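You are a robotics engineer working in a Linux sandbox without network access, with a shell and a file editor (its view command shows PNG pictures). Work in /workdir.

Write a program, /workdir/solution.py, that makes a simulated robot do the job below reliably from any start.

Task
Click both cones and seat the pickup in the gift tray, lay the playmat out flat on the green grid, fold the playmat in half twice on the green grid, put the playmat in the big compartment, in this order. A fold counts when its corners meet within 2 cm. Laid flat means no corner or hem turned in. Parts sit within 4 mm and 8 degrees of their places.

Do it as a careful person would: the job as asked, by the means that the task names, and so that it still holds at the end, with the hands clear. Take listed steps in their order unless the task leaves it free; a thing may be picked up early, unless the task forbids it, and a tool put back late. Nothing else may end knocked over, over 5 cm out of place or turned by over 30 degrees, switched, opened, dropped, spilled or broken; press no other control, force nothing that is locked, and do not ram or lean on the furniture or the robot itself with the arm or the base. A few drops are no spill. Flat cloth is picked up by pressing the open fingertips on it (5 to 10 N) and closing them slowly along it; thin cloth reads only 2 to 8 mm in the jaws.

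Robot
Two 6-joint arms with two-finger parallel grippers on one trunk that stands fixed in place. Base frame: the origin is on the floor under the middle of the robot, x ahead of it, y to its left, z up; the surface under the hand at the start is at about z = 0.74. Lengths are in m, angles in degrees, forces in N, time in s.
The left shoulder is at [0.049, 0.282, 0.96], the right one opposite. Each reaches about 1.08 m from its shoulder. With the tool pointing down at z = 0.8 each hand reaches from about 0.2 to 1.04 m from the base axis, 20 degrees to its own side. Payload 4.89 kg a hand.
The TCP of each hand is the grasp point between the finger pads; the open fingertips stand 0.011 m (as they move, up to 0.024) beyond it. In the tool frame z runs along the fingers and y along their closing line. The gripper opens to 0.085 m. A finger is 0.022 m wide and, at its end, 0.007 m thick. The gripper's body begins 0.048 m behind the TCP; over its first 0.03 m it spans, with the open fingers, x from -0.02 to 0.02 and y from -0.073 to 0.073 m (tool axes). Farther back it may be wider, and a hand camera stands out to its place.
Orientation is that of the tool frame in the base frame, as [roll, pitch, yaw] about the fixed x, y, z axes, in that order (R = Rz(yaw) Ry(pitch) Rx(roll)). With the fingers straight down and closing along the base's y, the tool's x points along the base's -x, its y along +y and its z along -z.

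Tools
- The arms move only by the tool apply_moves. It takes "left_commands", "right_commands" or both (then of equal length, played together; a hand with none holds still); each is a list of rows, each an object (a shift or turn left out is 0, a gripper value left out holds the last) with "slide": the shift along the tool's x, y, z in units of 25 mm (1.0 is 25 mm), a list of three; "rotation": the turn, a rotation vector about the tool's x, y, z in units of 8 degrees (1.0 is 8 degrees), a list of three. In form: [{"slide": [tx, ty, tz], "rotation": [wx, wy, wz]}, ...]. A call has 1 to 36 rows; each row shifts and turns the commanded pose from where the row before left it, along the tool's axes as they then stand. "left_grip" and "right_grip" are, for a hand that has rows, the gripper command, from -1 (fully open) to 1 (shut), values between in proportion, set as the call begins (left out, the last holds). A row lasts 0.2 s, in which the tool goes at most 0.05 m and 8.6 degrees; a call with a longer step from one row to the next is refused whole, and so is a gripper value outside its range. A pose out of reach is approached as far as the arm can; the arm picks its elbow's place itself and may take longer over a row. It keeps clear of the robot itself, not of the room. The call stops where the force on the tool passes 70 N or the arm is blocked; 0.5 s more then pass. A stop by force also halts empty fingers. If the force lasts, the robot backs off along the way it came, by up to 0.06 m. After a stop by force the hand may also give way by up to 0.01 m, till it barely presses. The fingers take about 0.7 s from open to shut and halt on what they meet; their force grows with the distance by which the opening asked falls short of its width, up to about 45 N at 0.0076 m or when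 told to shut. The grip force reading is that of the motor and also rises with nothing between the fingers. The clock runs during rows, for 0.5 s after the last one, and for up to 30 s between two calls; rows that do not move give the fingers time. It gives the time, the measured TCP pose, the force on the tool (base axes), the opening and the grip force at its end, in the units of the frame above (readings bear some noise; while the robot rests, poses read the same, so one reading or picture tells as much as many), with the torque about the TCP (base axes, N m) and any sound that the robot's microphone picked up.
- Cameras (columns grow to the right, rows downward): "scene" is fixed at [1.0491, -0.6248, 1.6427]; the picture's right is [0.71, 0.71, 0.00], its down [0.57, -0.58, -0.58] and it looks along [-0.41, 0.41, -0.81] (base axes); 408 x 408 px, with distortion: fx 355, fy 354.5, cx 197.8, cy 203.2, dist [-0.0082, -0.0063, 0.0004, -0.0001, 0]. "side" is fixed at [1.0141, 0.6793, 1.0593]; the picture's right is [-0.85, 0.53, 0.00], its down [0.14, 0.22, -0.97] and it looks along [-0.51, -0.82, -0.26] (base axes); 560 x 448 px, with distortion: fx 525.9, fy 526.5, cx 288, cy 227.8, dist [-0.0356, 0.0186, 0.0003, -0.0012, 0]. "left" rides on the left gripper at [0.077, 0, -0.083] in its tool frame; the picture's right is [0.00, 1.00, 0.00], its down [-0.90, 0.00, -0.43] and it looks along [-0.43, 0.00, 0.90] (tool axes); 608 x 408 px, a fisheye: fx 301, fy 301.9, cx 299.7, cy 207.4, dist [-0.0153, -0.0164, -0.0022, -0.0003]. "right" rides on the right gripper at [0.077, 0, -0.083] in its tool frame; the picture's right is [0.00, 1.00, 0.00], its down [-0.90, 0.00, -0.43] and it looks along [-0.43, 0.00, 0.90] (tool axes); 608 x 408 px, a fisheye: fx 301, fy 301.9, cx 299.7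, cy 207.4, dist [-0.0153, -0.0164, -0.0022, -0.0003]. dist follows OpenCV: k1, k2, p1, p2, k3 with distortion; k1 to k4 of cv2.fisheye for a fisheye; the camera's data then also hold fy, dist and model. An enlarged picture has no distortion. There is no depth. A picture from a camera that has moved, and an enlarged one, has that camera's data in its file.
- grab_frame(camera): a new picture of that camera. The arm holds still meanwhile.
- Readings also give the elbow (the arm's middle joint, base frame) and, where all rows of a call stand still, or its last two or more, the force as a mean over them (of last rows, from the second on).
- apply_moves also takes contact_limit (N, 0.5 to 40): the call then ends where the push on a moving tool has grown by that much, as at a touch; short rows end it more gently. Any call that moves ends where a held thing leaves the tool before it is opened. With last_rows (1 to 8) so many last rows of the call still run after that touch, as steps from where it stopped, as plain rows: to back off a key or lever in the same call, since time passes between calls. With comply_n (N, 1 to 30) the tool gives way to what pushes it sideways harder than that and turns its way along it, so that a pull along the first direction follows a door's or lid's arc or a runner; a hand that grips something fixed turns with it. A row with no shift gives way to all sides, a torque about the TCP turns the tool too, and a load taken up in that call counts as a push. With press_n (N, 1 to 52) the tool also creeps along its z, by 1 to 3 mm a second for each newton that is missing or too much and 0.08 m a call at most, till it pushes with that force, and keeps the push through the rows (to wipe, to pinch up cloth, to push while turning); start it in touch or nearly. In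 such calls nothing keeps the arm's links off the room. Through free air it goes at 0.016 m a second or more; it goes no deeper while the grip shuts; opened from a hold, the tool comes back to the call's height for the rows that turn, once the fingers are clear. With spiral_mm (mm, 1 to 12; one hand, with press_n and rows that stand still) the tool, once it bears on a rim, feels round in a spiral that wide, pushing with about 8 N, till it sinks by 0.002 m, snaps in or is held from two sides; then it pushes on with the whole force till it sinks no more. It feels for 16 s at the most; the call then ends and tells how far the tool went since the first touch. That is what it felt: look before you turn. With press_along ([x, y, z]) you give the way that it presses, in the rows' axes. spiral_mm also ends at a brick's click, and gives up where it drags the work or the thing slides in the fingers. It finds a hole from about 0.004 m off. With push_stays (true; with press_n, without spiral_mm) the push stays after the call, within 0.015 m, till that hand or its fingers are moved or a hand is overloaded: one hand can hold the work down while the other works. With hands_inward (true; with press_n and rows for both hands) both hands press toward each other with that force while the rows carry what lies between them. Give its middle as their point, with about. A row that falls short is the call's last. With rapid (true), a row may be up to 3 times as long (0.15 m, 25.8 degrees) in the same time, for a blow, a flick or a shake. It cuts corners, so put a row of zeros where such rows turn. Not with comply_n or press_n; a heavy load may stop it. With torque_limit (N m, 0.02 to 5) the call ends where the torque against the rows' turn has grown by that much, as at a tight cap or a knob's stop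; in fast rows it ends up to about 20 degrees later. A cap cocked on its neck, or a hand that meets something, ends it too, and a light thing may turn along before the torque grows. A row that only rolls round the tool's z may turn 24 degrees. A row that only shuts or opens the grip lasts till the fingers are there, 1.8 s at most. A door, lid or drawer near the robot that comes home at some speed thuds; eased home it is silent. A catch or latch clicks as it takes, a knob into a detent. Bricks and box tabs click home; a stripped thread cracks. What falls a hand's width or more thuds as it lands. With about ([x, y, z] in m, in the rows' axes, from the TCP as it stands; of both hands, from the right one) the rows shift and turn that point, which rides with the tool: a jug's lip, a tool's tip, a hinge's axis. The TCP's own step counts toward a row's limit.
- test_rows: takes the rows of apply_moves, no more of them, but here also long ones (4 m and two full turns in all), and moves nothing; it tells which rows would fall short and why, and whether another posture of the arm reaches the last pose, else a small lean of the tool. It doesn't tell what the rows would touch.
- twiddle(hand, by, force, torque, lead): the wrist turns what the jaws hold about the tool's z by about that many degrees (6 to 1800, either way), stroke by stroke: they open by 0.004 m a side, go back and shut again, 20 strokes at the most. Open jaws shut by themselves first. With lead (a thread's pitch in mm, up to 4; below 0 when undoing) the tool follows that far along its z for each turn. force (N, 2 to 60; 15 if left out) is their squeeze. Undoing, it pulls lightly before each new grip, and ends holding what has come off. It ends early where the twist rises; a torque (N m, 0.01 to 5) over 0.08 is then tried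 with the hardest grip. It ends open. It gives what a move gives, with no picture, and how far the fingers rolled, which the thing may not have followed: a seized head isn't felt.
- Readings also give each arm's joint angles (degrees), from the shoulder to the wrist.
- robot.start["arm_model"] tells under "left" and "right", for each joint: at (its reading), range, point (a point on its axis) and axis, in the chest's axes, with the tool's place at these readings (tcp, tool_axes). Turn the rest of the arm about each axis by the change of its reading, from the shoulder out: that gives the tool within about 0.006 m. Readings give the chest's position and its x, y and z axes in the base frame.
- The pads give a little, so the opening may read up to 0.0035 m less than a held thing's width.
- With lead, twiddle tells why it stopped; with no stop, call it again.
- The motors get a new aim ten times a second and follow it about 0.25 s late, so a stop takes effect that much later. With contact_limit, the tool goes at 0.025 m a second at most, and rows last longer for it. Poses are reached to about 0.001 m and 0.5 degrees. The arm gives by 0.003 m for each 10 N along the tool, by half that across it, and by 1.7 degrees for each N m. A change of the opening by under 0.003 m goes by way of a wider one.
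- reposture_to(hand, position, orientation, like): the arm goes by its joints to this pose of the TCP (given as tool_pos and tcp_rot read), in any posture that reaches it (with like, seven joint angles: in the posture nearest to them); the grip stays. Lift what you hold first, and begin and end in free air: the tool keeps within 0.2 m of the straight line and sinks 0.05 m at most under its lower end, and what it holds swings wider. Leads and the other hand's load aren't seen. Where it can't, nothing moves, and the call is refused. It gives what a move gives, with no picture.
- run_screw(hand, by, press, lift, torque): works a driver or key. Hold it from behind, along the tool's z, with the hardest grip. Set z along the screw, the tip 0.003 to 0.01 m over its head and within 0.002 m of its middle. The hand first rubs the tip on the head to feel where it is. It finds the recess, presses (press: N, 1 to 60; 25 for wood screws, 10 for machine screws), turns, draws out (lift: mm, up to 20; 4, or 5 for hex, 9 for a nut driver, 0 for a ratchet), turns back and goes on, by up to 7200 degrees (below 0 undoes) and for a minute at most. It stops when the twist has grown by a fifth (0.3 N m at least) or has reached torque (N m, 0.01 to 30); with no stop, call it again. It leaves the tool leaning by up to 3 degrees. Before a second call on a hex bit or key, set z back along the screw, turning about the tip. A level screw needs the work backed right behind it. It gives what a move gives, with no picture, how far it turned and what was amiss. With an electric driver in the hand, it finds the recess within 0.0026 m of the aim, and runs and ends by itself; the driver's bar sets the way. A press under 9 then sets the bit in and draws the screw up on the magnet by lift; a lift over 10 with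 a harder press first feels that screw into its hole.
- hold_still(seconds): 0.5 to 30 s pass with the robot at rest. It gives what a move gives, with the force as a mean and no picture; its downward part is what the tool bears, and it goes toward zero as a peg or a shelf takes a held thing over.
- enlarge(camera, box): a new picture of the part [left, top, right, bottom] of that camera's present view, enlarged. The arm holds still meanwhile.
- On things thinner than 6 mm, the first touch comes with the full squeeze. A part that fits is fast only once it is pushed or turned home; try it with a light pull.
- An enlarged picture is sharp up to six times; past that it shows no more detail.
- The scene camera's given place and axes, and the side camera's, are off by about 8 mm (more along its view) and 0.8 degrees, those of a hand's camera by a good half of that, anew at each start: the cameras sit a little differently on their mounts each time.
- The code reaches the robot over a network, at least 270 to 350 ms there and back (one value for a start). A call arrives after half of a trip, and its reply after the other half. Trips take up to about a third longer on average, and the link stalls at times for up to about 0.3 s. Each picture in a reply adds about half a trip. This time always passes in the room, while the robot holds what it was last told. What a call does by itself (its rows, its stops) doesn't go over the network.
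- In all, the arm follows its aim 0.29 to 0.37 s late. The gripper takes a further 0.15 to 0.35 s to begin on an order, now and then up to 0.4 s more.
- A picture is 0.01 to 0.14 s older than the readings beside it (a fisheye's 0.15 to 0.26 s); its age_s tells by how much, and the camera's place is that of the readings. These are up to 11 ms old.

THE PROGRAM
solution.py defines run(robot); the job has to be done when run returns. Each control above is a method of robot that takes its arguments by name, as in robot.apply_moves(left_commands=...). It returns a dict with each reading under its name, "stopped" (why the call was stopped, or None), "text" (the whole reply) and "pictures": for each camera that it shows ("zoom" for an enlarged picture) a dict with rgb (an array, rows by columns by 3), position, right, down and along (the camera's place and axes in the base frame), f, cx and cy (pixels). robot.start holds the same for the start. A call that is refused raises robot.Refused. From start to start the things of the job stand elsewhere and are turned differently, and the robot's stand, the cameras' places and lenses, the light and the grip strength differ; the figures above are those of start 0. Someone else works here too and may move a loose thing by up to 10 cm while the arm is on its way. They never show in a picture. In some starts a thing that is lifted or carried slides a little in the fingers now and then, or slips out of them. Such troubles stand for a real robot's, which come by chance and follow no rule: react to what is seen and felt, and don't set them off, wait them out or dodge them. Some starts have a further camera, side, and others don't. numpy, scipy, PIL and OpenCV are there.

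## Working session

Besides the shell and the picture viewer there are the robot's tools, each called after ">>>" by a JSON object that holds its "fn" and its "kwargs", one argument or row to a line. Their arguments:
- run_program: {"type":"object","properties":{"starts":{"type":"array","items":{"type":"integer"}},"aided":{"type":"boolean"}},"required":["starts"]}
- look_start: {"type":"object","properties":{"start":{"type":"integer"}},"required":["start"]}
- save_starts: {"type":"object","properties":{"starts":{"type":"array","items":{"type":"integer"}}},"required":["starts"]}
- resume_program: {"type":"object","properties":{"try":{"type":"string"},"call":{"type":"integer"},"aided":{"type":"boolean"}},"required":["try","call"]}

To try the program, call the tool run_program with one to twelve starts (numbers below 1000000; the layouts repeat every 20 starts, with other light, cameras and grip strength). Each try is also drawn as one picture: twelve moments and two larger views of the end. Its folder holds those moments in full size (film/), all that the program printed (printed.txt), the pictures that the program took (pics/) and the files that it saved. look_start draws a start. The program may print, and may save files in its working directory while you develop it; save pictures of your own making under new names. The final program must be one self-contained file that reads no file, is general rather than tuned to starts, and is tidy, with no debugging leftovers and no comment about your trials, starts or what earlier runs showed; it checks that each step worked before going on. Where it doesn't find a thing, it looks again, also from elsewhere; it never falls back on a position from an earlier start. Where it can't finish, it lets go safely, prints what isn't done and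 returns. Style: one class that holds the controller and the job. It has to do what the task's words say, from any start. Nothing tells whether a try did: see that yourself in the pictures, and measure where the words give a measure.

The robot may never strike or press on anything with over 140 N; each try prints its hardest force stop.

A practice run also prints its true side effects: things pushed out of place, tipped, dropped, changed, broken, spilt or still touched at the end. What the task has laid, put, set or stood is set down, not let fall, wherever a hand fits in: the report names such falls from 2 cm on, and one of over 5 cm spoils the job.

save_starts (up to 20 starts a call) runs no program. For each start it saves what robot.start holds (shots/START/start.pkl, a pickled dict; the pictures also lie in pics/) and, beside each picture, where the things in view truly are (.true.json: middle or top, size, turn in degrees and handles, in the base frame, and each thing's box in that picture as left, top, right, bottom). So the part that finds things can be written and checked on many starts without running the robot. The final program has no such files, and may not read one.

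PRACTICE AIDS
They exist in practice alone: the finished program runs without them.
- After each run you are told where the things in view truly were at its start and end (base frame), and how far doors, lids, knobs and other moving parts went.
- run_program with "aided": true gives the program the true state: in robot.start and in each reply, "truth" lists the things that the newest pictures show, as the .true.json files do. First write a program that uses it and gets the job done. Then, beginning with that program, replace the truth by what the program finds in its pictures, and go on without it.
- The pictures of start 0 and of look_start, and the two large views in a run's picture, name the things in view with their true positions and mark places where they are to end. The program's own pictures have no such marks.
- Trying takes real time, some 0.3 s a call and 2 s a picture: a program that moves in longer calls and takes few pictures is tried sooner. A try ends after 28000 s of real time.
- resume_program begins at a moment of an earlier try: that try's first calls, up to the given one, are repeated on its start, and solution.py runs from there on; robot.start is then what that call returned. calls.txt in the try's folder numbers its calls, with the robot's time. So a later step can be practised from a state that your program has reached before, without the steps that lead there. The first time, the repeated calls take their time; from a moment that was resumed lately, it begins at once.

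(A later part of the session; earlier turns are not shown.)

```bash
cd /workdir; cat dev/e33.py; cat dev/tail.py; cat src/e_matview.py
```

```text
ORDER = [20, 22, 23, 24, 26, 27, 28, 29, 33, 36, 38, 39]

def finish(j):
    j.peek('stowed')
    if norm(j.home[:2] - j.tray[:2]) > 0.02:
        j.slide_tray(j.home[:2] - j.tray[:2])
    j.travel({'right': j.within_reach('right', pose(j.in_tray((0, 0.02)) - [0.05, 0], TABLE + 0.26))}, settle=1, grips={'right': OPEN})
    pic = j.zoom('right', at_height(j.in_tray((0, 0.02)), TABLE), 0.19)
    cv2.imwrite('x_99_end.png', (pic['rgb'][..., ::-1] * 255).astype(np.uint8))
    c = truth(j, 'end')
    print('END gaps', gaps(c), 'in tray', turned(c[:, :2] - j.tray[:2], -j.tray[2]).round(3).tolist())

@logged
def run(robot):
    global CAMS, PEEK
    CAMS = list(robot.start['pictures'])
    CAM0.update(robot.start['pictures'])
    n = ORDER.index(START)
    V.update([dict(tip=25, back=0), dict(tip=0, back=0.02), dict(tip=20, back=0.012)][n % 3])
    V.update(depth=0.04 if n < 6 else 0.048, rounds=3, offset=0.03 * (n % 2))
    print('VARIANT', V)
    j = GiftSetPacker(robot)
    try:
        j.pack_parts()
    except RuntimeError as e:
        print('RIGID FAILED', e)
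    save_state(j, 'rigid')
    j.home = j.tray.copy()
    j.clear_grid()
    j.note_clutter()
    j.fetch_mat()
    try:
        ch = j.lay_flat()
    except RuntimeError as e:
        print('FLAT FAILED', e)
        ch = j.scan()
        j.note('scan', ch, j.mat_corners(ch)); j.mark('scan')
        j.blunt_corners(ch)
        if ch['cloth'].sum() * 1e-6 < 0.9 * MAT.prod():
            return
    folded = j.fold_twice(ch)
    if not folded:
        print('FOLD FAILED'); j.note('failed', j.scan()); return
    print('STOW', j.stow(*folded))
    finish(j)
    # ---- dev only
    def log(self, *a):
        print(round(self.reading['clock'], 1), *a)

    def say(self, tag, h):
        l = self.reading
        extra = [x for x in l['text'].split('\n') if not x.startswith(('left', 'right', 'clock', 'chest'))]
        print(round(l['clock'], 1), tag, h, self.measured(h).round(4).tolist(), 'F', l[h + '_force'], 'w', l[h + '_gripper_width'], 'gf', l[h + '_grip_force'], extra)

    def peek(self, tag, near=None):
        _peeks[0] += 1
        if PEEK and near:
            _peeks[0] -= 1
            c = closeup(self, tag, self.fingertips(near) * [1, 1, 0] + [0, -0.04, TABLE + 0.02], 60 if 'side' in CAMS else 40, 'side' if 'side' in CAMS else 'scene')
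            if c is not None: print(round(self.reading['clock'], 1), tag, (c - [0, 0, TABLE]).round(3).tolist())
        elif PEEK and 'side' in CAMS:
            c = snap(self, f'{_peeks[0]:02d}_{tag}', 'side', [110, 90, 430, 410])
        elif PEEK:
            c = snap(self, f'{_peeks[0]:02d}_{tag}', 'scene', [80, 70, 330, 320])
        else:
            return True
        if c is not None: print('     gaps', gaps(c))
        return True

    def mark(self, name, **extra):
        _marks[name] = _marks.get(name, -1) + 1
        self.extra = extra
        save_state(self, f'{name}{_marks[name]}' if name == 'scan' else name)

    def note(self, tag, chart, corners=(), marks=()):
        _peeks[0] += 1
        c = truth(self, tag)
        if c is not None: print('     gaps', gaps(c))
        if chart is None: return
        im = draw(chart, corners, None, marks)
        if c is not None:
            for k, p in enumerate(c):
                q = (p[:2] - chart['points'][0, 0]) / MAP_STEP
                at = (int(im.shape[1] - 1 - round(q[1])), int(im.shape[0] - 1 - round(q[0])))
                cv2.circle(im, at, 2, (0, 0, 0), -1); cv2.putText(im, 'ABCD'[k], (at[0] + 5, at[1]), 0, 0.4, (0, 0, 0))
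        cv2.imwrite(f'x_{_peeks[0]:02d}_{tag}.png', im[50:-50, 50:-50])

_peeks = [0]
_marks = {}
PEEK = True
CAMS = ['side']
import pickle as _pk
np.set_printoptions(suppress=True, linewidth=200)
_dev = GiftSetPacker.develop
_count = [0]
def _develop(self, hand, raw):
    _count[0] += 1
    _pk.dump({'hand': hand, 'raw': raw, 'reading': {k: v for k, v in self.reading.items() if k != 'pictures'},
              'state': {k: v for k, v in vars(self).items() if k not in ('robot', 'reading', 'first')}}, open(f'p{_count[0]:03d}.pkl', 'wb'))
    self.pic_no = _count[0]
    return _dev(self, hand, raw)
GiftSetPacker.develop = _develop

_truth = {}
class _Spy:
    def __init__(self, robot):
        self._r = robot
        self.start, self.Refused = robot.start, robot.Refused
        self.n = 0
    def __getattr__(self, name):
        f = getattr(self._r, name)
        def call(**kw):
            r = f(**kw)
            self.n += 1
            for t in r.get('truth') or []:
                _truth[t['name']] = t
            return r
        return call

def truth(j, tag=''):
    t = _truth.get('playmat')
    if t:
        print(round(j.reading['clock'], 1), 'call', j.robot.n, 'pic', _count[0], tag, 'TRUE', ((np.array(t['own_corners']) - [0, 0, TABLE]) * 1000).round().astype(int).tolist(), t.get('lies_open'))
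        return np.array(t['own_corners'])

def top(j, name, hand='right'):
    x, y = j.grid[:2]
    j.travel({hand: pose((x - 0.08, y), TABLE + 0.33)}, settle=1, grips={hand: OPEN})
    pic = j.zoom(hand, at_height((x, y), TABLE), 0.25)
    cv2.imwrite(f'x_{name}.png', (pic['rgb'][..., ::-1] * 255).astype(np.uint8))
    return truth(j, name)

def snap(j, name, cam='side', box=None):
    rep = j.robot.grab_frame(camera=cam) if box is None else j.robot.enlarge(camera=cam, box=box)
    cv2.imwrite(f'x_{name}.png', rep['pictures'][cam if box is None else 'zoom']['rgb'][..., ::-1])
    return truth(j, name)

def pinch(j, goals, opening, force=7, steps=None, tag='pinch'):
    hands = list(goals)
    z = TABLE + tip_length(opening)
    j.travel({h: pose(g[:2], z + 0.012, g[2]) for h, g in goals.items()}, grips=dict.fromkeys(hands, opening), settle=1)
    for h in hands:
        j.go(h, j.raised(h, -0.012), speed=0.05)
        j.rest([h], 3, press_n=force)
        j.say(tag + ' pressed', h)
        for w in steps or (0,):
            j.rest([h], 2, grip=w, press_n=force)
        j.say(tag + ' shut', h)

def pinch2(j, goals, opening, force=7, tag='pinch'):
    hands = list(goals)
    z = TABLE + tip_length(opening)
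    j.travel({h: pose(g[:2], z + 0.012, g[2]) for h, g in goals.items()}, grips=dict.fromkeys(hands, opening), settle=1)
    j.move({h: [j.raised(h, -0.011)] for h in hands}, speed=0.05, press_n=force, settle=2)
    for h in hands: j.say(tag + ' pressed', h)
    j.rest(hands, 1, grip=0, press_n=force)
    for h in hands: j.say(tag + ' shut', h)

def top(j, name, hand=None):
    x, y = j.grid[:2]
    pics = j.sweep([(x - 0.05, y + 0.15, y - 0.15, TABLE + 0.33, 0)])
    pts = at_height(lattice(j.grid, (0.56, 0.6), 0.001), TABLE + 0.002)
    ims = [sample(p, p['rgb'], pts) for p in pics]
    cost = [sample(p, p['hidden'], pts) * 5 + (np.abs(project(p, pts) - p['centre']) > p['centre'] - 8).any(-1) * 5 + norm(pts - p['position']) for p in pics]
    im = np.where((cost[0] < cost[1])[..., None], *ims)
    im = (im[::-1, ::-1, ::-1] * 255).astype(np.uint8).copy()
    c = truth(j, name)
    if c is not None:
        for k, p in enumerate(turned(c[:, :2] - j.grid[:2], -j.grid[2])):
            at = (int(round(300 - p[1] * 1000)), int(round(280 - p[0] * 1000)))
            cv2.circle(im, at, 4, (255, 0, 255), 1); cv2.putText(im, 'ABCD'[k], (at[0] + 5, at[1]), 0, 0.4, (255, 0, 255))
    cv2.imwrite(f'x_{name}.png', im)
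    return c

def corner_shots(j, corners, tag, z=0.12):
    x, y = j.grid[:2]
    for k, c in enumerate(corners):
        h = 'left' if c[1] > y else 'right'
        j.hover(h, c[:2], 0, TABLE + z)
        pic = j.zoom(h, at_height(c, TABLE), 0.05)
        cv2.imwrite(f'x_{tag}{k}.png', (pic['rgb'][..., ::-1] * 255).astype(np.uint8))

def pair(centre, way, half, z, yaws):
    return {h: pose(np.asarray(centre) + SIDE[h] * half * heading(way + 90), TABLE + z, yaws[h] + way) for h in HANDS}

def go2(j, *ps, **kw):
    ok = j.move({h: [p[h] for p in ps] for h in HANDS}, **kw)
    if not ok: print('NOT ok', j.reading['stopped'], j.measured('left').round(3), j.measured('right').round(3))

def gaps(c):
    return {a + b: round(float(norm(c['ABCD'.index(a)] - c['ABCD'.index(b)])) * 1000) for a, b in itertools.combinations('ABCD', 2)}

V = dict(lean=40, depth=0.04, inset=0.024, back=0.012, tip=20, pull=0.045, rounds=4, border=0.05, inset1=0.024, inset2=0.023, bias1=0, bias2=0, drag=0.04, offset=0, depth3=0.02)
import os as _os, time as _time
def save_state(j, name):
    _pk.dump({k: v for k, v in vars(j).items() if k not in ('robot', 'reading', 'room')}, open(f'state_{name}.pkl', 'wb'))
    print('STATE', name, 'call', j.robot.n, 'clock', j.reading['clock'], 'wall', round(_time.time() - _t0))
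_t0 = _time.time()
import sys as _sys, traceback as _tb
RUN, START = [int(x) for x in _os.path.basename(_os.getcwd()).split('_start')] if '_start' in _os.getcwd() else (0, 0)
def logged(f):
    def run(robot):
        out, _sys.stdout = _sys.stdout, open('log.txt', 'w', buffering=1)
        try:
            f(_Spy(robot))
        except Exception:
            _tb.print_exc(file=_sys.stdout); print('EXC', _tb.format_exc().splitlines()[-1], file=out)
        print('wall', round(_time.time() - _t0), _time.ctime())
        _sys.stdout = out
    return run
def restored(robot, run, name):
    j = GiftSetPacker.__new__(GiftSetPacker)
    vars(j).update(_pk.load(open(f'/workdir/runs/{run:03d}_start{START}/state_{name}.pkl', 'rb')))
    j.robot, j.reading = robot, robot.start
    return j

def closeup(j, name, point, half=45, cam='side'):
    c = CAM0[cam]
    d = np.asarray(point, float) - c['position']
    u, v = c['cx'] + c['f'] * (d @ c['right']) / (d @ c['along']), c['cy'] + c['f'] * (d @ c['down']) / (d @ c['along'])
    h, w = c['rgb'].shape[:2]
    u, v = np.clip(u, half, w - half), np.clip(v, half, h - half)
    _peeks[0] += 1
    rep = j.robot.enlarge(camera=cam, box=[int(u - half), int(v - half), int(u + half), int(v + half)])
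    cv2.imwrite(f'x_{_peeks[0]:02d}_{name}.png', rep['pictures']['zoom']['rgb'][..., ::-1])
    return np.array(_truth['playmat']['own_corners']) if 'playmat' in _truth else None
CAM0 = {}
def fingertips(j, h):
    p = j.measured(h)
    return p[:3] + attitude(p).apply([0, 0, tip_length(j.width(h))])
    # ------------------------------------------------------ seeing the playmat

    def overview(self, pics, level):
        """A map of the grid and its surroundings, each spot from the nearest camera that sees it: points and masks."""
        points = lattice(np.r_[self.grid[:2], 0], GRID + 0.24, MAP_STEP)
        spots = at_height(points, level)
        blind = np.array([sample(pic, ~pic['hidden'], spots) < 1 for pic in pics])
        best = np.argmin(10 * blind + [norm(spots - pic['position']) for pic in pics], 0)
        rgb = np.take_along_axis(np.array([sample(pic, pic['rgb'], spots) for pic in pics]), best[None, ..., None], 0)[0]
        chart = {'points': points, 'rgb': rgb, 'hsv': cv2.cvtColor(cv2.GaussianBlur(rgb, (0, 0), 0.7), cv2.COLOR_RGB2HSV),
                 'seen': ~blind.all(0), 'grid': outside(self.grid, GRID, points) < -0.003}
        chart['bare'] = colour(chart, 'teal') | (~chart['grid'] & (chart['hsv'][..., 1] < 0.12) & (chart['hsv'][..., 2] > 0.62))
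        return chart

    def chart(self, pics, level):
        """Such a map with the cloth marked on it; None if it doesn't show."""
        chart = self.overview(pics, level)
        lime = cleaned(colour(chart, 'lime') & chart['seen'], 1)
        new = chart['seen'] & ~chart['bare'] & ~self.clutter
        road = cleaned(new & colour(chart, 'road') & (chart['hsv'][..., 1] < 0.35) & (chart['hsv'][..., 2] > 0.3), 2)
        cloth = lime | cleaned(chart['grid'] & new, 3) | (road & grown(lime, 55))
        found = [patch for patch in patches(~cleaned(~cloth, 2), 1, 4000) if (patch & lime).sum() > 1500]
        if not found:
            return None
        cloth = ndimage.binary_fill_holes(found[0])
        border = ndimage.distance_transform_edt(~(shrunk(cloth, 3) & ~grown(lime, 3))) * MAP_STEP - 0.003
        return dict(chart, cloth=cloth, lime=lime & cloth, rim=rim_of(chart, cloth), border=border)

    def from_above(self):
        x, y = self.grid[:2]
        return self.sweep([(x - 0.04, y + 0.13, y - 0.13, TABLE + 0.33, 0)])

    def note_clutter(self):
        """Notes what stands on and round the empty grid, so that it is not taken for cloth later."""
        chart = self.overview(self.from_above(), TABLE + LAYER)
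        self.clutter = grown(cleaned(chart['seen'] & ~chart['bare'], 6), 4)

    def scan(self, layers=1):
        """Looks at the mat on the grid with both hands."""
        return self.chart(self.from_above(), TABLE + layers * LAYER)

    def mat_corners(self, chart):
        """The points of the cloth's outline, in the order of the rim.

        Each has its tip, its index on the rim, the rim's directions on and back, and how unlike a true corner it looks.
        """
        rim = chart['rim']
        hull = cv2.convexHull(rim.astype(np.float32))
        ahead, behind = np.roll(rim, -20, 0) - rim, np.roll(rim, 20, 0) - rim
        angles = np.degrees(np.arctan2(cross(ahead, behind), (ahead * behind).sum(1))) % 360
        corners = []
        for k in np.flatnonzero((angles == ndimage.minimum_filter1d(angles, 41, mode='wrap')) & (angles < 150)):
            hems = [rim[(k + sense * np.arange(12, 46)) % len(rim)] for sense in (1, -1)]
            ways = [bearing(hem[-10:].mean(0) - hem[:10].mean(0)) for hem in hems]
            span = (ways[1] - ways[0] + 30) % 360 - 30
            inside = rim[k] + np.array([[r * heading(ways[0] + share * span) for share in np.linspace(0.25, 0.75, 5)]
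                                        for r in np.linspace(0.008, 0.04, 9)])
            if span < 155 and cv2.pointPolygonTest(hull, tuple(rim[k]), True) < 0.008:
                flaws = [2 * (1 - read(chart, 'lime', inside).mean()), (0.045 - read(chart, 'border', rim[k])) / 0.04,
                         (abs(span - 85) - 25) / 40, min((angles[k] - span - 18) / 40, 0.5)]
                corners.append({'tip': rim[k], 'index': k, 'ways': ways, 'flaw': np.maximum(flaws, 0).sum()})
        return corners

    def mat_hems(self, chart):
        """Pairs of corners (side -> corner), each with how unlike a whole, straight hem they and the rim between them look."""
        rim, hems = chart['rim'], []
        for first, second in itertools.permutations(self.mat_corners(chart), 2):
            between = rim[(first['index'] + np.arange((second['index'] - first['index']) % len(rim))) % len(rim)]
            line = second['tip'] - first['tip']
            if 0.11 < norm(line) < MAT[0] + 0.03 and len(between) < 0.55 * len(rim):
                bulge = cross(between - first['tip'], line) / norm(line)
                flaws = [(bulge.max() - 0.015) / 0.03, (-bulge.min() - 0.04) / 0.04, (0.2 - norm(line)) / 0.15,
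                         2 * (0.85 - (read(chart, 'border', between) > 0.008).mean()), 0.3 * (norm(line) > MAT.mean())]
                hems.append((first['flaw'] + second['flaw'] + np.maximum(flaws, 0).sum(), {-1: first, 1: second}))
        return hems

    def box_of(self, chart):
        """Middle and turn (x along the long side), and size, of the least rectangle round the cloth."""
        middle, size, yaw = cv2.minAreaRect(chart['points'][chart['cloth']].astype(np.float32))
        return np.array([*middle, wrap(yaw + 90 * (size[0] < size[1]), 180)]), np.array(sorted(size, reverse=True))

    def tips(self, chart, way):
        """The rim's points that stand out farthest ahead to the left (1) and ahead to the right (-1) of a direction."""
        return {side: chart['rim'][(chart['rim'] @ heading(way + 42 * side)).argmax()] for side in (1, -1)}

    def blunt_corners(self, chart):
        """For a mat that lies open as a whole, its corners that are turned in, as (tip, outward direction); else None."""
        frame, size = self.box_of(chart)
        area = chart['cloth'].sum() * MAP_STEP ** 2 / MAT.prod()
        corners = [(tip, way + 45 * side) for way in frame[2] + np.array([0, 180]) for side, tip in self.tips(chart, way).items()]
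        borders = [read(chart, 'border', tip) for tip, _ in corners]
        least = read(chart, 'border', chart['rim']).min()
        self.log('flatness', frame.round(3), size.round(3), round(area, 3), np.round(borders, 3), round(least, 3), round(outside(self.grid, GRID, chart['rim']).max(), 3))
        if np.abs(size - MAT).max() > 0.03 or area < 0.93 or least < 0.012 or outside(self.grid, GRID, chart['rim']).max() > 0.01:
            return None
        return [corner for corner, border in zip(corners, borders) if border < V['border']]
```

```bash
cd /workdir; cat dev/crop.py; for s in 20 22 24 26 36 29; do ls runs/039_start$s | grep '^x_' | tr '\n' ' '; echo; done; cat src/a_head.py | sed -n 1,330p
```

```text
import sys,cv2,numpy as np
out,cols,size=sys.argv[1],int(sys.argv[2]),int(sys.argv[3])
tiles=[]
for f in sys.argv[4:]:
    im=cv2.imread(f)
    if im is None: im=np.zeros((size,size,3),np.uint8)
    elif im.shape[:2]!=(608,608):
        m=(im[...,2]>250)&(im[...,1]<5)&(im[...,0]<5)
        if m.any():
            v,u=np.nonzero(m); cv,cu=(v.min()+v.max())//2,(u.min()+u.max())//2; r=max(np.ptp(v),np.ptp(u))//2+18
            im=cv2.copyMakeBorder(im,r,r,r,r,0)[cv:cv+2*r,cu:cu+2*r]
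    im=cv2.resize(im,(size,size),interpolation=cv2.INTER_AREA if im.shape[0]>size else cv2.INTER_CUBIC)
    cv2.putText(im,f.split('start')[-1].replace('/x_',' ')[:-4],(2,11),0,0.4,(255,0,255))
    tiles.append(im)
while len(tiles)%cols: tiles.append(tiles[0]*0)
cv2.imwrite(out,np.vstack([np.hstack(tiles[i:i+cols]) for i in range(0,len(tiles),cols)]))
x_01_scan.png x_02_over.png x_03_landed.png x_04_opened.png x_05_free.png x_06_scan.png x_07_over.png x_08_landed.png x_09_opened.png x_10_free.png x_11_scan.png x_12_over.png x_13_landed.png x_14_opened.png x_15_free.png x_16_scan.png 
x_01_scan.png x_02_over.png x_03_landed.png x_04_opened.png x_05_free.png x_06_scan.png x_07_over.png x_08_landed.png x_09_opened.png x_10_free.png x_11_scan.png x_12_over.png x_13_landed.png x_14_opened.png x_15_free.png x_16_scan.png 
x_01_scan.png x_02_over.png x_03_landed.png x_04_opened.png x_05_free.png x_06_scan.png x_07_scan.png x_08_scan.png x_09_hang.png x_10_laid.png x_11_free.png x_12_fold1.png x_13_hang.png x_14_laid.png x_15_free.png x_16_fold2.png x_17_carried.png x_18_laid.png x_19_free.png x_20_stowed.png x_99_end.png 
x_01_scan.png x_02_over.png x_03_landed.png x_04_opened.png x_05_free.png x_06_scan.png x_07_over.png x_08_landed.png x_09_opened.png x_10_free.png x_11_scan.png x_12_over.png x_13_landed.png x_14_opened.png x_15_free.png x_16_scan.png x_17_hang.png x_18_laid.png x_19_free.png x_20_fold1.png x_21_hang.png x_22_laid.png x_23_free.png x_24_fold2.png x_25_carried.png x_26_laid.png x_27_free.png x_28_stowed.png x_99_end.png 
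x_01_scan.png x_02_over.png x_03_landed.png x_04_opened.png x_05_free.png x_06_scan.png x_07_hang.png x_08_laid.png x_09_free.png x_10_fold1.png x_11_hang.png x_12_laid.png x_13_free.png x_14_fold2.png x_15_carried.png x_16_laid.png x_17_free.png x_18_stowed.png x_99_end.png 
x_01_scan.png x_02_over.png x_03_landed.png x_04_opened.png x_05_free.png x_06_scan.png x_07_over.png x_08_landed.png x_09_opened.png x_10_free.png x_11_scan.png x_12_hang.png x_13_laid.png x_14_free.png x_15_fold1.png x_16_hang.png x_17_laid.png x_18_free.png x_19_fold2.png x_20_carried.png x_21_laid.png x_22_free.png x_23_stowed.png x_99_end.png 
"""Packs the road gift set: cones and pickup into the gift tray, then the playmat, laid flat and folded twice.

Hand poses are vectors [x, y, z, yaw, tilt_x, tilt_y]: fingers down, turned by yaw about the vertical and then
tilted by the rotation vector (tilt_x, tilt_y, 0).  At yaw 0 the jaws close along y and the camera looks ahead.
"""
import itertools
import math

import cv2
import numpy as np
from scipy import ndimage
from scipy.optimize import least_squares
from scipy.spatial.transform import Rotation

HANDS = ('left', 'right')
SIDE = {'left': 1, 'right': -1}
TABLE = 0.74
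TRAVEL = TABLE + 0.14
OPEN = 0.085

GRID = np.array([0.42, 0.46])
GRID_CELLS = (8, 9)
TRAY = np.array([0.24, 0.31])
TRAY_RIM = 0.035
TRAY_WALL = 0.003
INSERT_TOP = TABLE + 0.030
INSERT_Y = -0.1135
INSERT_DEPTH = 0.077
PEG_X = 0.0778
PEG_HEIGHT = 0.011
POCKET = np.array([0.070, 0.036])
POCKET_DEPTH = 0.008
COMPARTMENT_Y = 0.038
TRAY_FLOOR = 0.004

MAT = np.array([0.35, 0.295])
LAYER = 0.002
MAP_STEP = 0.001

SHUT_TIP = 0.024
PINCH = 0.044           # Opening with which cloth is pinched up.
PINCH_DEPTH = 0.020     # From the hem to the middle of the pinch, so that the outer finger stands just off the cloth.
PINCH_INSET = 0.024     # From a corner along the hem to the middle of the pinch.
HEM_LEAD = 0.026        # How far ahead of the fingertips a pinched hem comes to lie.
HANG = 0.385            # Height from which the mat hangs free.

# Hue range (degrees), least saturation and least value of each colour.
COLOURS = {
    'orange': (9, 36, 0.42, 0.22),
    'shaded orange': (2, 36, 0.33, 0.06),
    'yellow': (38, 75, 0.28, 0.28),
    'lime': (75, 132, 0.17, 0.15),
    'road': (190, 275, 0.07, 0.18),
    'teal': (138, 180, 0.20, 0.18),
    'blue': (195, 235, 0.42, 0.15),
    'bluish': (200, 232, 0.20, 0.30),
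}


def ring(radius, z, count=48):
    a = np.linspace(0, 2 * math.pi, count, endpoint=False)
    return np.stack([radius * np.cos(a), radius * np.sin(a), np.full(count, z)], 1)


def block(xs, ys, zs):
    return np.array(list(itertools.product(xs, ys, zs)), float)


# Points whose convex hull is the outline of a thing, in its own frame (origin under its middle).
CONE = np.vstack([ring(0.0129, 0.0005), ring(0.0129, 0.003), ring(0.0035, 0.039)])
CONE_TAPER = 0.31
ROOF = block((-0.0054, 0.0106), (-0.0121, 0.0121), (0.0268,))
PICKUP = np.vstack([block((-0.0321, 0.0321), (-0.0137, 0.0137), (0.006, 0.013)),
                    block((-0.0319, -0.008), (-0.0129, 0.0129), (0.0215,)), ROOF])
SHAPE = {'cone': CONE, 'pickup': PICKUP}
TRAY_BOX = block((-TRAY[0] / 2, TRAY[0] / 2), (-TRAY[1] / 2, TRAY[1] / 2), (0.0, TRAY_RIM))


def toppled(points, turn, tip):
    """A model turned about the vertical, tipped toward its +x and laid on the ground with its middle over the origin."""
    points = Rotation.from_euler('zy', [turn, tip], degrees=True).apply(points)
    return points - [*(points.min(0) + points.max(0))[:2] / 2, points[:, 2].min()]


FALLEN = {'cone': [toppled(CONE, 0, 104.6)],
          'pickup': [toppled(PICKUP, *way) for way in ((90, 90), (-90, 90), (90, 180), (0, 90), (180, 90))]}


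def heading(degrees):
    return np.array([math.cos(math.radians(degrees)), math.sin(math.radians(degrees))])


def bearing(vector):
    return math.degrees(math.atan2(vector[1], vector[0]))


def turned(points, degrees):
    c, s = heading(degrees)
    return np.asarray(points, float) @ np.array([[c, s], [-s, c]])


def wrap(degrees, period=360):
    return (degrees + period / 2) % period - period / 2


def norm(vector):
    return np.linalg.norm(vector, axis=-1)


def cross(a, b):
    return a[..., 0] * b[..., 1] - a[..., 1] * b[..., 0]


def rectangle(frame, size):
    """Corners, counter-clockwise, of a rectangle whose middle and turn are frame = (x, y, yaw)."""
    return frame[:2] + turned(np.array([[-1, -1], [1, -1], [1, 1], [-1, 1]]) * np.asarray(size) / 2, frame[2])


def outside(frame, size, points):
    """How far points lie outside such a rectangle (below 0 inside it)."""
    d = np.abs(turned(np.asarray(points)[..., :2] - frame[:2], -frame[2])) - np.asarray(size) / 2
    return norm(np.maximum(d, 0)) + np.minimum(d.max(-1), 0)


def spin(yaw):
    return Rotation.from_euler('z', yaw, degrees=True)


def pose(xy, z, yaw=0.0, tilt=(0.0, 0.0)):
    return np.array([xy[0], xy[1], z, yaw, tilt[0], tilt[1]], float)


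def attitude(p):
    return Rotation.from_rotvec([p[4], p[5], 0], degrees=True) * Rotation.from_euler('yz', [180, p[3]], degrees=True)


def pose_of(position, turn):
    fingers = turn.apply([0, 0, 1])
    axis = np.cross([0, 0, -1], fingers)
    tilt = axis / max(norm(axis), 1e-9) * math.degrees(math.atan2(norm(axis), -fingers[2]))
    upright = Rotation.from_rotvec(-tilt, degrees=True) * turn
    return np.array([*position, bearing(upright.apply([-1, 0, 0])), *tilt[:2]])


def leaning(p, way, degrees):
    """An upright pose leant about its shut fingertips, so that the fingers point toward a compass direction."""
    x, y = heading(way)
    leant = p + [0, 0, 0, 0, degrees * y, -degrees * x]
    leant[:3] += attitude(p).apply([0, 0, SHUT_TIP]) - attitude(leant).apply([0, 0, SHUT_TIP])
    return leant


def tip_length(width):
    """How far the fingertips stand beyond the TCP at this opening."""
    return SHUT_TIP - 0.013 * (max(width - 0.01, 0) / 0.075) ** 2


def gripper_blocks(width):
    """Convex pieces, in the tool frame, that cover the gripper at this opening."""
    tip, half = tip_length(width), width / 2
    pieces = [block((-0.02, 0.02), (-0.03, 0.03), (-0.048, -0.06))]
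    for side in (-1, 1):
        pad = np.vstack([block((-0.0115, 0.0115), (half - 0.0005, half + 0.009), (tip + 0.0005,)),
                         block((-0.0115, 0.0115), (half - 0.0005, half + 0.016), (tip - 0.02, tip - 0.04))])
        links = np.vstack([block((-0.018, 0.018), (half, half + 0.02), (tip - 0.036,)),
                           block((-0.012, 0.012), (half + 0.034,), (tip - 0.04,)),
                           block((-0.018, 0.018), (0.008, 0.045), (-0.06,))])
        pieces += [pad * [1, side, 1], links * [1, side, 1]]
    return pieces


def gripper_balls(p):
    """Middles and radii of balls that cover the gripper, its camera and the wrist at this pose."""
    balls = np.array([(0, 0.02, 0.01, 0.012), (0, -0.02, 0.01, 0.012), (0, 0.038, -0.035, 0.024), (0, -0.038, -0.035, 0.024),
                      (0.08, 0, -0.09, 0.028), (-0.046, 0, -0.115, 0.022),
                      *[(0, 0, -back, 0.043) for back in (0.07, 0.11, 0.15, 0.19, 0.24, 0.27)]])
    return p[:3] + attitude(p).apply(balls[:, :3]), balls[:, 3]


def project(pic, points):
    x, y, z = np.moveaxis((np.asarray(points, float) - pic['position']) @ pic['axes'], -1, 0)
    if pic['dist'] is None:
        scale = 1 / np.maximum(z, 1e-6)
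    else:
        r = np.hypot(x, y) + 1e-12
        angle = np.arctan2(r, z)
        scale = np.where(angle < 1.03, angle * np.polyval([*pic['dist'][::-1], 1], angle ** 2), 1e3) / r
    return np.stack([x, y], -1) * scale[..., None] * pic['focus'] + pic['centre']


def on_plane(pic, pixels, z=TABLE):
    """Where the rays of these pixels meet the level plane at height z."""
    xy = (np.asarray(pixels, float) - pic['centre']) / pic['focus']
    if pic['dist'] is not None:
        bent = angle = norm(xy) + 1e-12
        for _ in range(6):
            angle = bent / np.polyval([*pic['dist'][::-1], 1], angle ** 2)
        xy = xy * (np.tan(np.minimum(angle, 1.5)) / bent)[..., None]
    rays = np.concatenate([xy, np.ones_like(xy[..., :1])], -1) @ pic['axes'].T
    return pic['position'][:2] + rays[..., :2] * ((z - pic['position'][2]) / np.minimum(rays[..., 2], -1e-3))[..., None]


def at_height(xy, z):
    xy = np.asarray(xy, float)
    return np.concatenate([xy[..., :2], np.full(xy.shape[:-1] + (1,), z)], -1)


def lattice(frame, size, step):
    """Table points that cover a rectangle, as an array [along its x, along its y, 2]."""
    u, v = (np.arange(-round(s / step / 2), round(s / step / 2) + 1) * step for s in size)
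    return frame[:2] + turned(np.stack(np.meshgrid(u, v, indexing='ij'), -1), frame[2])


def sample(pic, image, points):
    uv = project(pic, points).astype(np.float32)
    return cv2.remap(image.astype(np.float32), uv[..., 0], uv[..., 1], cv2.INTER_LINEAR)


def colour(pic, name):
    low, high, saturation, value = COLOURS[name]
    h, s, v = np.moveaxis(pic['hsv'], -1, 0)
    return (h > low) & (h < high) & (s > saturation) & (v > value)


def disc(radius):
    return cv2.getStructuringElement(cv2.MORPH_ELLIPSE, (2 * int(radius) + 1,) * 2)


def grown(mask, radius):
    return cv2.dilate(mask.astype(np.uint8), disc(radius)) > 0


def shrunk(mask, radius):
    return cv2.erode(mask.astype(np.uint8), disc(radius)) > 0


def cleaned(mask, radius):
    return grown(shrunk(mask, radius), radius)


def patches(mask, gap, least):
    """The parts of a mask that lie over gap pixels apart and have at least so many pixels, largest first."""
    labels, count = ndimage.label(grown(mask, gap / 2))
    sizes = np.bincount(labels[mask], minlength=count + 1)
    return [mask & (labels == k) for k in np.argsort(-sizes) if k and sizes[k] >= least]


def outline(mask):
    contours, _ = cv2.findContours(mask.astype(np.uint8), cv2.RETR_EXTERNAL, cv2.CHAIN_APPROX_NONE)
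    return np.vstack([c[:, 0] for c in contours]).astype(float)


def read(chart, name, points):
    """A chart's mask at these table points."""
    index = np.clip(np.round((points - chart['points'][0, 0]) / MAP_STEP).astype(int), 0, np.array(chart[name].shape) - 1)
    return chart[name][index[..., 0], index[..., 1]]


def rim_of(chart, mask):
    """The outline of a patch of a chart, counter-clockwise, as table points one map step apart."""
    rim = chart['points'][0, 0] + outline(mask)[:, ::-1] * MAP_STEP
    if cross(rim, np.roll(rim, -1, 0)).sum() < 0:
        rim = rim[::-1]
    rim = ndimage.gaussian_filter1d(rim, 1.5, axis=0, mode='wrap')
    run = np.append(0, np.cumsum(norm(np.diff(rim, axis=0))))
    return np.stack([np.interp(np.arange(0, run[-1], MAP_STEP), run, values) for values in rim.T], 1)


def silhouette(pic, points):
    mask = np.zeros(pic['rgb'].shape[:2], np.uint8)
    pixels = project(pic, points)
    pixels = pixels[np.abs(pixels).max(1) < 2e4]
    if len(pixels) > 2:
        cv2.fillConvexPoly(mask, cv2.convexHull(pixels.round().astype(np.int32)), 1)
    return mask > 0


def fit_outline(pic, shapes, place, turn, free, noise=0.0004):
    """Shifts and turns a model till its convex outlines match those of the masks in shapes = [(mask, points)].

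    free lists the degrees of freedom: 0 to 2 shift along, 3 to 5 turn about, the model's own axes.
    Gives the place, the turn and the mean misfit in metres.
    """
    eye, level = pic['position'], place[2]
    ways = ring(1, 0, 72)[:, :2].T
    seen, clear = [], []
    for mask, _ in shapes:
        pixels = outline(mask)
        extents = on_plane(pic, pixels, level) @ ways
        u, v = pixels[extents.argmax(0)].astype(int).T
        seen.append(extents.max(0))
        clear.append(~pic['hidden'][v, u])
    clear = np.concatenate(clear)

    def moved(values):
        step = np.zeros(6)
        step[list(free)] = values
        return place + turn.apply(step[:3]), turn * Rotation.from_rotvec(step[3:] * 20)

    def misfit(values):
        p, r = moved(values)
        rays = [r.apply(points) + p - eye for _, points in shapes]
        excess = np.concatenate([((eye[:2] + ray[:, :2] * ((level - eye[2]) / ray[:, 2:])) @ ways).max(0) - extent
                                 for ray, extent in zip(rays, seen)]) / noise
        return np.append(np.where(clear, excess, np.minimum(excess, 0)), values * 30)

    values = np.zeros(len(free))
    for loss in ('soft_l1', 'cauchy'):
        values = least_squares(misfit, values, loss=loss, x_scale=0.001, max_nfev=40).x
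    errors = np.minimum(np.abs(misfit(values)[:len(clear)]), 15) * noise
    return *moved(values), errors.sum() / clear.sum() if clear.mean() > 0.3 else 1.0


def yaw_of(turn):
    return bearing(turn.apply([1, 0, 0]))


def require(condition, problem):
    if not condition:
        raise RuntimeError(problem)
```

```bash
cd /workdir; cat src/b_motion.py
```

```text
class GiftSetPacker:
    """The controller of both arms and their cameras, and the job that they do."""

    def __init__(self, robot):
        self.robot = robot
        self.reading = robot.start
        self.mount = {hand: np.zeros(6) for hand in HANDS}
        self.gain = {hand: np.ones(3) for hand in HANDS}
        self.camera = {}
        chest = np.array(robot.start['chest position'])
        self.base = {hand: chest + robot.start['arm_model'][hand]['point'][0] for hand in HANDS}
        self.aim = {hand: self.measured(hand) for hand in HANDS}
        self.slipped = False
        self.grid = None
        self.tray = None
        self.loose = {}
        self.seated = []
        self.room = None
        self.clutter = None

    # ------------------------------------------------------------------ arms

    def measured(self, hand):
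        turn = Rotation.from_euler('xyz', self.reading[hand + '_tcp_rot'], degrees=True)
        now = pose_of(self.reading[hand + '_tool_pos'], turn)
        now[3] = self.easiest_yaw(hand, now) + wrap(now[3] - self.easiest_yaw(hand, now))
        return now

    def width(self, hand):
        return self.reading[hand + '_gripper_width']

    def wrist(self, hand, p):
        """Where the wrist's middle joint is at this pose, and the level direction of the arm's plane."""
        fingers = attitude(p).apply([0, 0, 1])
        flange = p[:3] - 0.242 * fingers
        span = flange - self.base[hand]
        ahead = np.append(heading(bearing(span) + SIDE[hand] * math.degrees(math.asin(min(0.134 / norm(span[:2]), 1)))), 0)
        link = np.cross(fingers, [-ahead[1], ahead[0], 0])
        return flange - 0.1 * link / norm(link), ahead

    def slack(self, hand, p):
        """How much farther the arm could stretch at this pose (below 0: out of reach)."""
        joint, ahead = self.wrist(hand, p)
        span = joint - self.base[hand]
        return 0.812 - math.hypot(span @ ahead, span[2])

    def easiest_yaw(self, hand, p):
        return bearing(p[:2] - self.base[hand][:2]) + 10 * SIDE[hand]

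    def can_turn(self, hand, p):
        return abs(p[3] - self.easiest_yaw(hand, p)) < 160

    def eased(self, hand, p):
        """The pose with the fingers leaning, about their tips, away from the arm's base as far as the reach needs."""
        for lean in range(0, 41, 2):
            eased = leaning(p, bearing(p[:2] - self.base[hand][:2]), lean)
            if self.slack(hand, eased) > 0.012:
                break
        return eased

    def within_reach(self, hand, p):
        """The pose drawn toward the arm's base as far as the reach needs."""
        p = p.copy()
        while self.slack(hand, p) < 0.01:
            p[:2] += 0.02 * (self.base[hand][:2] - p[:2])
        return p

    def clearance(self, poses):
        """The gap between the two hands and wrists at these poses (hand -> pose)."""
        balls = []
        for hand, p in poses.items():
            middles, radii = gripper_balls(p)
            joint, ahead = self.wrist(hand, p)
            outward = SIDE[hand] * np.array([-ahead[1], ahead[0], 0])
            links = [(joint + middles[-2]) / 2, joint - 0.02 * outward, joint + 0.04 * outward, joint + 0.1 * outward]
            balls.append((np.vstack([middles, links]), np.append(radii, [0.043] * 4)))
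        (a, r), (b, s) = balls
        return (norm(a[:, None] - b) - r[:, None] - s).min()

    def margin(self, steps):
        """The least room, in reach and between the hands, over a list of poses (hand -> pose); below 0 they can't be taken."""
        room = [self.slack(hand, p) if self.can_turn(hand, p) else -1 for step in steps for hand, p in step.items()]
        return min(room + [self.clearance(step) for step in steps if len(step) == 2])

    def send(self, paths, grips=None, **options):
        """Plays one call: paths holds for each hand the poses at which its rows end."""
        for hand, path in paths.items():
            rows = []
            for a, b in zip([self.aim[hand], *path], path):
                back = attitude(a).inv()
                rows.append({'slide': (back.apply(b[:3] - a[:3]) / 0.025).tolist(),
                             'rotation': ((back * attitude(b)).as_rotvec(degrees=True) / 8).round(9).tolist()})
            options[hand + '_commands'] = rows
            if grips and hand in grips:
                options[hand + '_grip'] = float(np.clip(1 - 2 * grips[hand] / OPEN, -1, 1))
        self.reading = self.robot.apply_moves(**options)
        arrived = not self.reading['stopped']
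        self.slipped = not arrived and 'left the tool' in self.reading['stopped']
        if self.slipped:
            self.log('SLIP', self.reading['stopped'])
            self.reading = dict(self.robot.hold_still(seconds=0.8), stopped=self.reading['stopped'])
        for hand, path in paths.items():
            now = self.measured(hand)
            lost = self.reading['stopped'] or 'press_n' in options or norm(now[:3] - path[-1][:3]) > 0.025
            self.aim[hand] = now if lost else path[-1]
            arrived = arrived and not lost
            if lost and not self.reading['stopped'] and 'press_n' not in options: self.say('SHORT %s' % path[-1].round(3), hand)
        return arrived

    def move(self, routes, speed=0.22, grips=None, settle=0, **options):
        """Takes the hands together through their waypoints (routes: hand -> poses); tells whether they got there."""
        paths = {hand: [] for hand in routes}
        here = {hand: self.aim[hand] for hand in routes}
        for leg in zip(*routes.values()):
            goal = dict(zip(routes, leg))
            change = [goal[hand] - here[hand] for hand in routes]
            count = max(math.ceil(max(norm(d[:3]) / (0.2 * speed), (abs(d[3]) + norm(d[4:])) / 8.4, 1e-6)) for d in change)
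            for hand in routes:
                paths[hand] += list(np.linspace(here[hand], goal[hand], count + 1)[1:])
            here = goal
        paths = {hand: path + path[-1:] * settle for hand, path in paths.items()}
        for first in range(0, len(next(iter(paths.values()))), 36):
            if not self.send({hand: path[first:first + 36] for hand, path in paths.items()}, grips, **options):
                return False
            grips = None
        if settle >= 2:
            self.aim.update({hand: self.measured(hand) for hand in routes})
        return True

    def follow(self, steps, **options):
        """Takes the hands through a list of poses (hand -> pose)."""
        return self.move({hand: [step[hand] for step in steps] for hand in steps[0]}, **options)

    def go(self, hand, *route, grip=None, **options):
        return self.move({hand: route}, grips=None if grip is None else {hand: grip}, **options)

    def home_in(self, hand, goal):
        """A short, exact move: goes on till the measured place is within half a millimetre of the goal."""
        for _ in range(3):
            self.go(hand, goal, speed=0.06, settle=2)
            if norm(self.measured(hand)[:2] - goal[:2]) < 0.0005:
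                break

    def heard(self, sound):
        return any(line.startswith('heard') and sound in line for line in self.reading['text'].splitlines())

    def raised(self, hand, by):
        return self.aim[hand] + [0, 0, by, 0, 0, 0]

    def rest(self, hands, rows=1, grip=None, **options):
        grips = None if grip is None else dict.fromkeys(hands, grip)
        return self.send({hand: [self.aim[hand]] * rows for hand in hands}, grips, **options)

    def route(self, hand, goal, height=TRAVEL):
        """Waypoints to a goal: up to a safe height, across and down."""
        up, over = self.aim[hand].copy(), goal.copy()
        up[2], over[2] = max(up[2], height), max(over[2], height)
        return [up, over, goal]

    def travel(self, goals, height=TRAVEL, **options):
        """Takes hands over all things to their goals (hand -> pose); a lone hand first has the other make way."""
        if len(goals) == 1:
            self.make_way(*next(iter(goals.items())))
        for _ in range(3):
            if self.move({hand: self.route(hand, goal, height) for hand, goal in goals.items()}, **options) or self.slipped:
                return
        require(False, 'an arm could not get where it had to go')

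    def parking(self, hand):
        return pose((0.42, 0.50 * SIDE[hand]), TABLE + 0.28)

    def make_way(self, hand, goal):
        other = 'left' if hand == 'right' else 'right'
        farthest = min(SIDE[hand] * goal[1], SIDE[hand] * self.aim[hand][1])
        if SIDE[hand] * self.aim[other][1] > farthest - 0.36:
            aside = self.parking(other)
            aside[1] = SIDE[other] * max(0.50, 0.38 - farthest)
            self.go(other, *self.route(other, aside))

    def feel_down(self, hand, depth, force=3.0, speed=0.02):
        """Lowers the hand by depth at the most; tells whether it touched something on the way."""
        self.go(hand, self.raised(hand, -depth), speed=speed, contact_limit=force)
        return bool(self.reading['stopped'])

    # --------------------------------------------------------------- cameras

    def mounted(self, pic, mount):
        """The picture with its camera's place corrected by a shift and turn in the camera's own axes."""
        return dict(pic, position=pic['given_position'] + pic['given_axes'] @ mount[:3],
                    axes=pic['given_axes'] @ Rotation.from_rotvec(mount[3:]).as_matrix())

    def develop(self, hand, raw):
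        rgb = np.clip(raw['rgb'] * (self.gain[hand] / 255), 0, 1).astype(np.float32)
        fisheye = raw.get('model') == 'fisheye'
        pic = {'hand': hand, 'rgb': rgb,
               'hsv': cv2.cvtColor(cv2.GaussianBlur(rgb, (0, 0), 0.7), cv2.COLOR_RGB2HSV),
               'given_position': np.array(raw['position'], float),
               'given_axes': Rotation.from_matrix(np.stack([raw['right'], raw['down'], raw['along']], 1)).as_matrix(),
               'focus': np.array([raw['f'], raw.get('fy', raw['f'])]), 'centre': np.array([raw['cx'], raw['cy']]),
               'dist': np.array(raw['dist']) if fisheye else None}
        pic = self.mounted(pic, self.mount[hand])
        pic['hidden'] = self.hidden(hand, pic)
        return pic

    def hidden(self, hand, pic):
        """The pixels in which the gripper, or the edge of the view, may hide something."""
        mask = np.ones(pic['rgb'].shape[:2], bool)
        mask[2:-2, 2:-2] = False
        if pic['dist'] is not None:
            v, u = np.indices(mask.shape)
            mask[np.hypot(u - pic['centre'][0], v - pic['centre'][1]) > 0.96 * pic['focus'][0]] = True
        now = self.measured(hand)
        for piece in gripper_blocks(self.width(hand)):
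            points = np.vstack([piece + (other - piece) * share for other in piece for share in (0, 0.25, 0.5)])
            mask |= silhouette(pic, now[:3] + attitude(now).apply(points))
        return grown(mask, 4)

    def look(self, hand):
        return self.develop(hand, self.robot.grab_frame(camera=hand)['pictures'][hand])

    def zoom(self, hand, point, radius):
        """An enlarged picture of what lies within radius of a point."""
        now, view = self.measured(hand), self.mounted(self.camera[hand], self.mount[hand])
        view.update(position=now[:3] + attitude(now).apply(view['position']), axes=attitude(now).as_matrix() @ view['axes'])
        half = float(np.clip(view['focus'][0] * radius / norm(point - view['position']), 40, 170))
        u, v = np.clip(project(view, point), half, view['size'] - half)
        reply = self.robot.enlarge(camera=hand, box=[int(u - half), int(v - half), int(u + half), int(v + half)])
        return self.develop(hand, reply['pictures']['zoom'])

    def set_up_cameras(self):
        """Notes how each camera rides on its hand, and sets its colour gains so that the table top comes out grey."""
        table = at_height(lattice(np.array([0.75, 0, 0]), (0.5, 1.6), 0.005), TABLE)
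        for hand in HANDS:
            pic = self.develop(hand, self.robot.start['pictures'][hand])
            rgb = sample(pic, pic['rgb'], table)[sample(pic, pic['hidden'], table) == 0]
            white = np.median(rgb[rgb.min(1) >= np.percentile(rgb.min(1), 75)], 0)
            self.gain[hand] = white.min() / white
            back = attitude(self.aim[hand]).inv()
            self.camera[hand] = {'given_position': back.apply(pic['given_position'] - self.aim[hand][:3]),
                                 'given_axes': back.as_matrix() @ pic['given_axes'], 'size': np.array(pic['rgb'].shape[1::-1]),
                                 **{key: pic[key] for key in ('focus', 'centre', 'dist')}}
        return [self.develop(hand, self.robot.start['pictures'][hand]) for hand in HANDS]
```

```bash
cd /workdir; R=runs/039_start; python3 dev/crop.py /tmp/a.png 6 300 $(for s in 20 22 23 24 26 27 28 29 33 36 38 39; do echo $R$s/x_01_scan.png; done) $(for s in 20 22 23 24 26 27 28 29 33 36 38 39; do echo $R$s/x_06_scan.png; done)
```

```text
[ WARN:0@0.244] global loadsave.cpp:275 findDecoder imread_('runs/039_start38/x_06_scan.png'): can't open/read file: check file path/integrity
```

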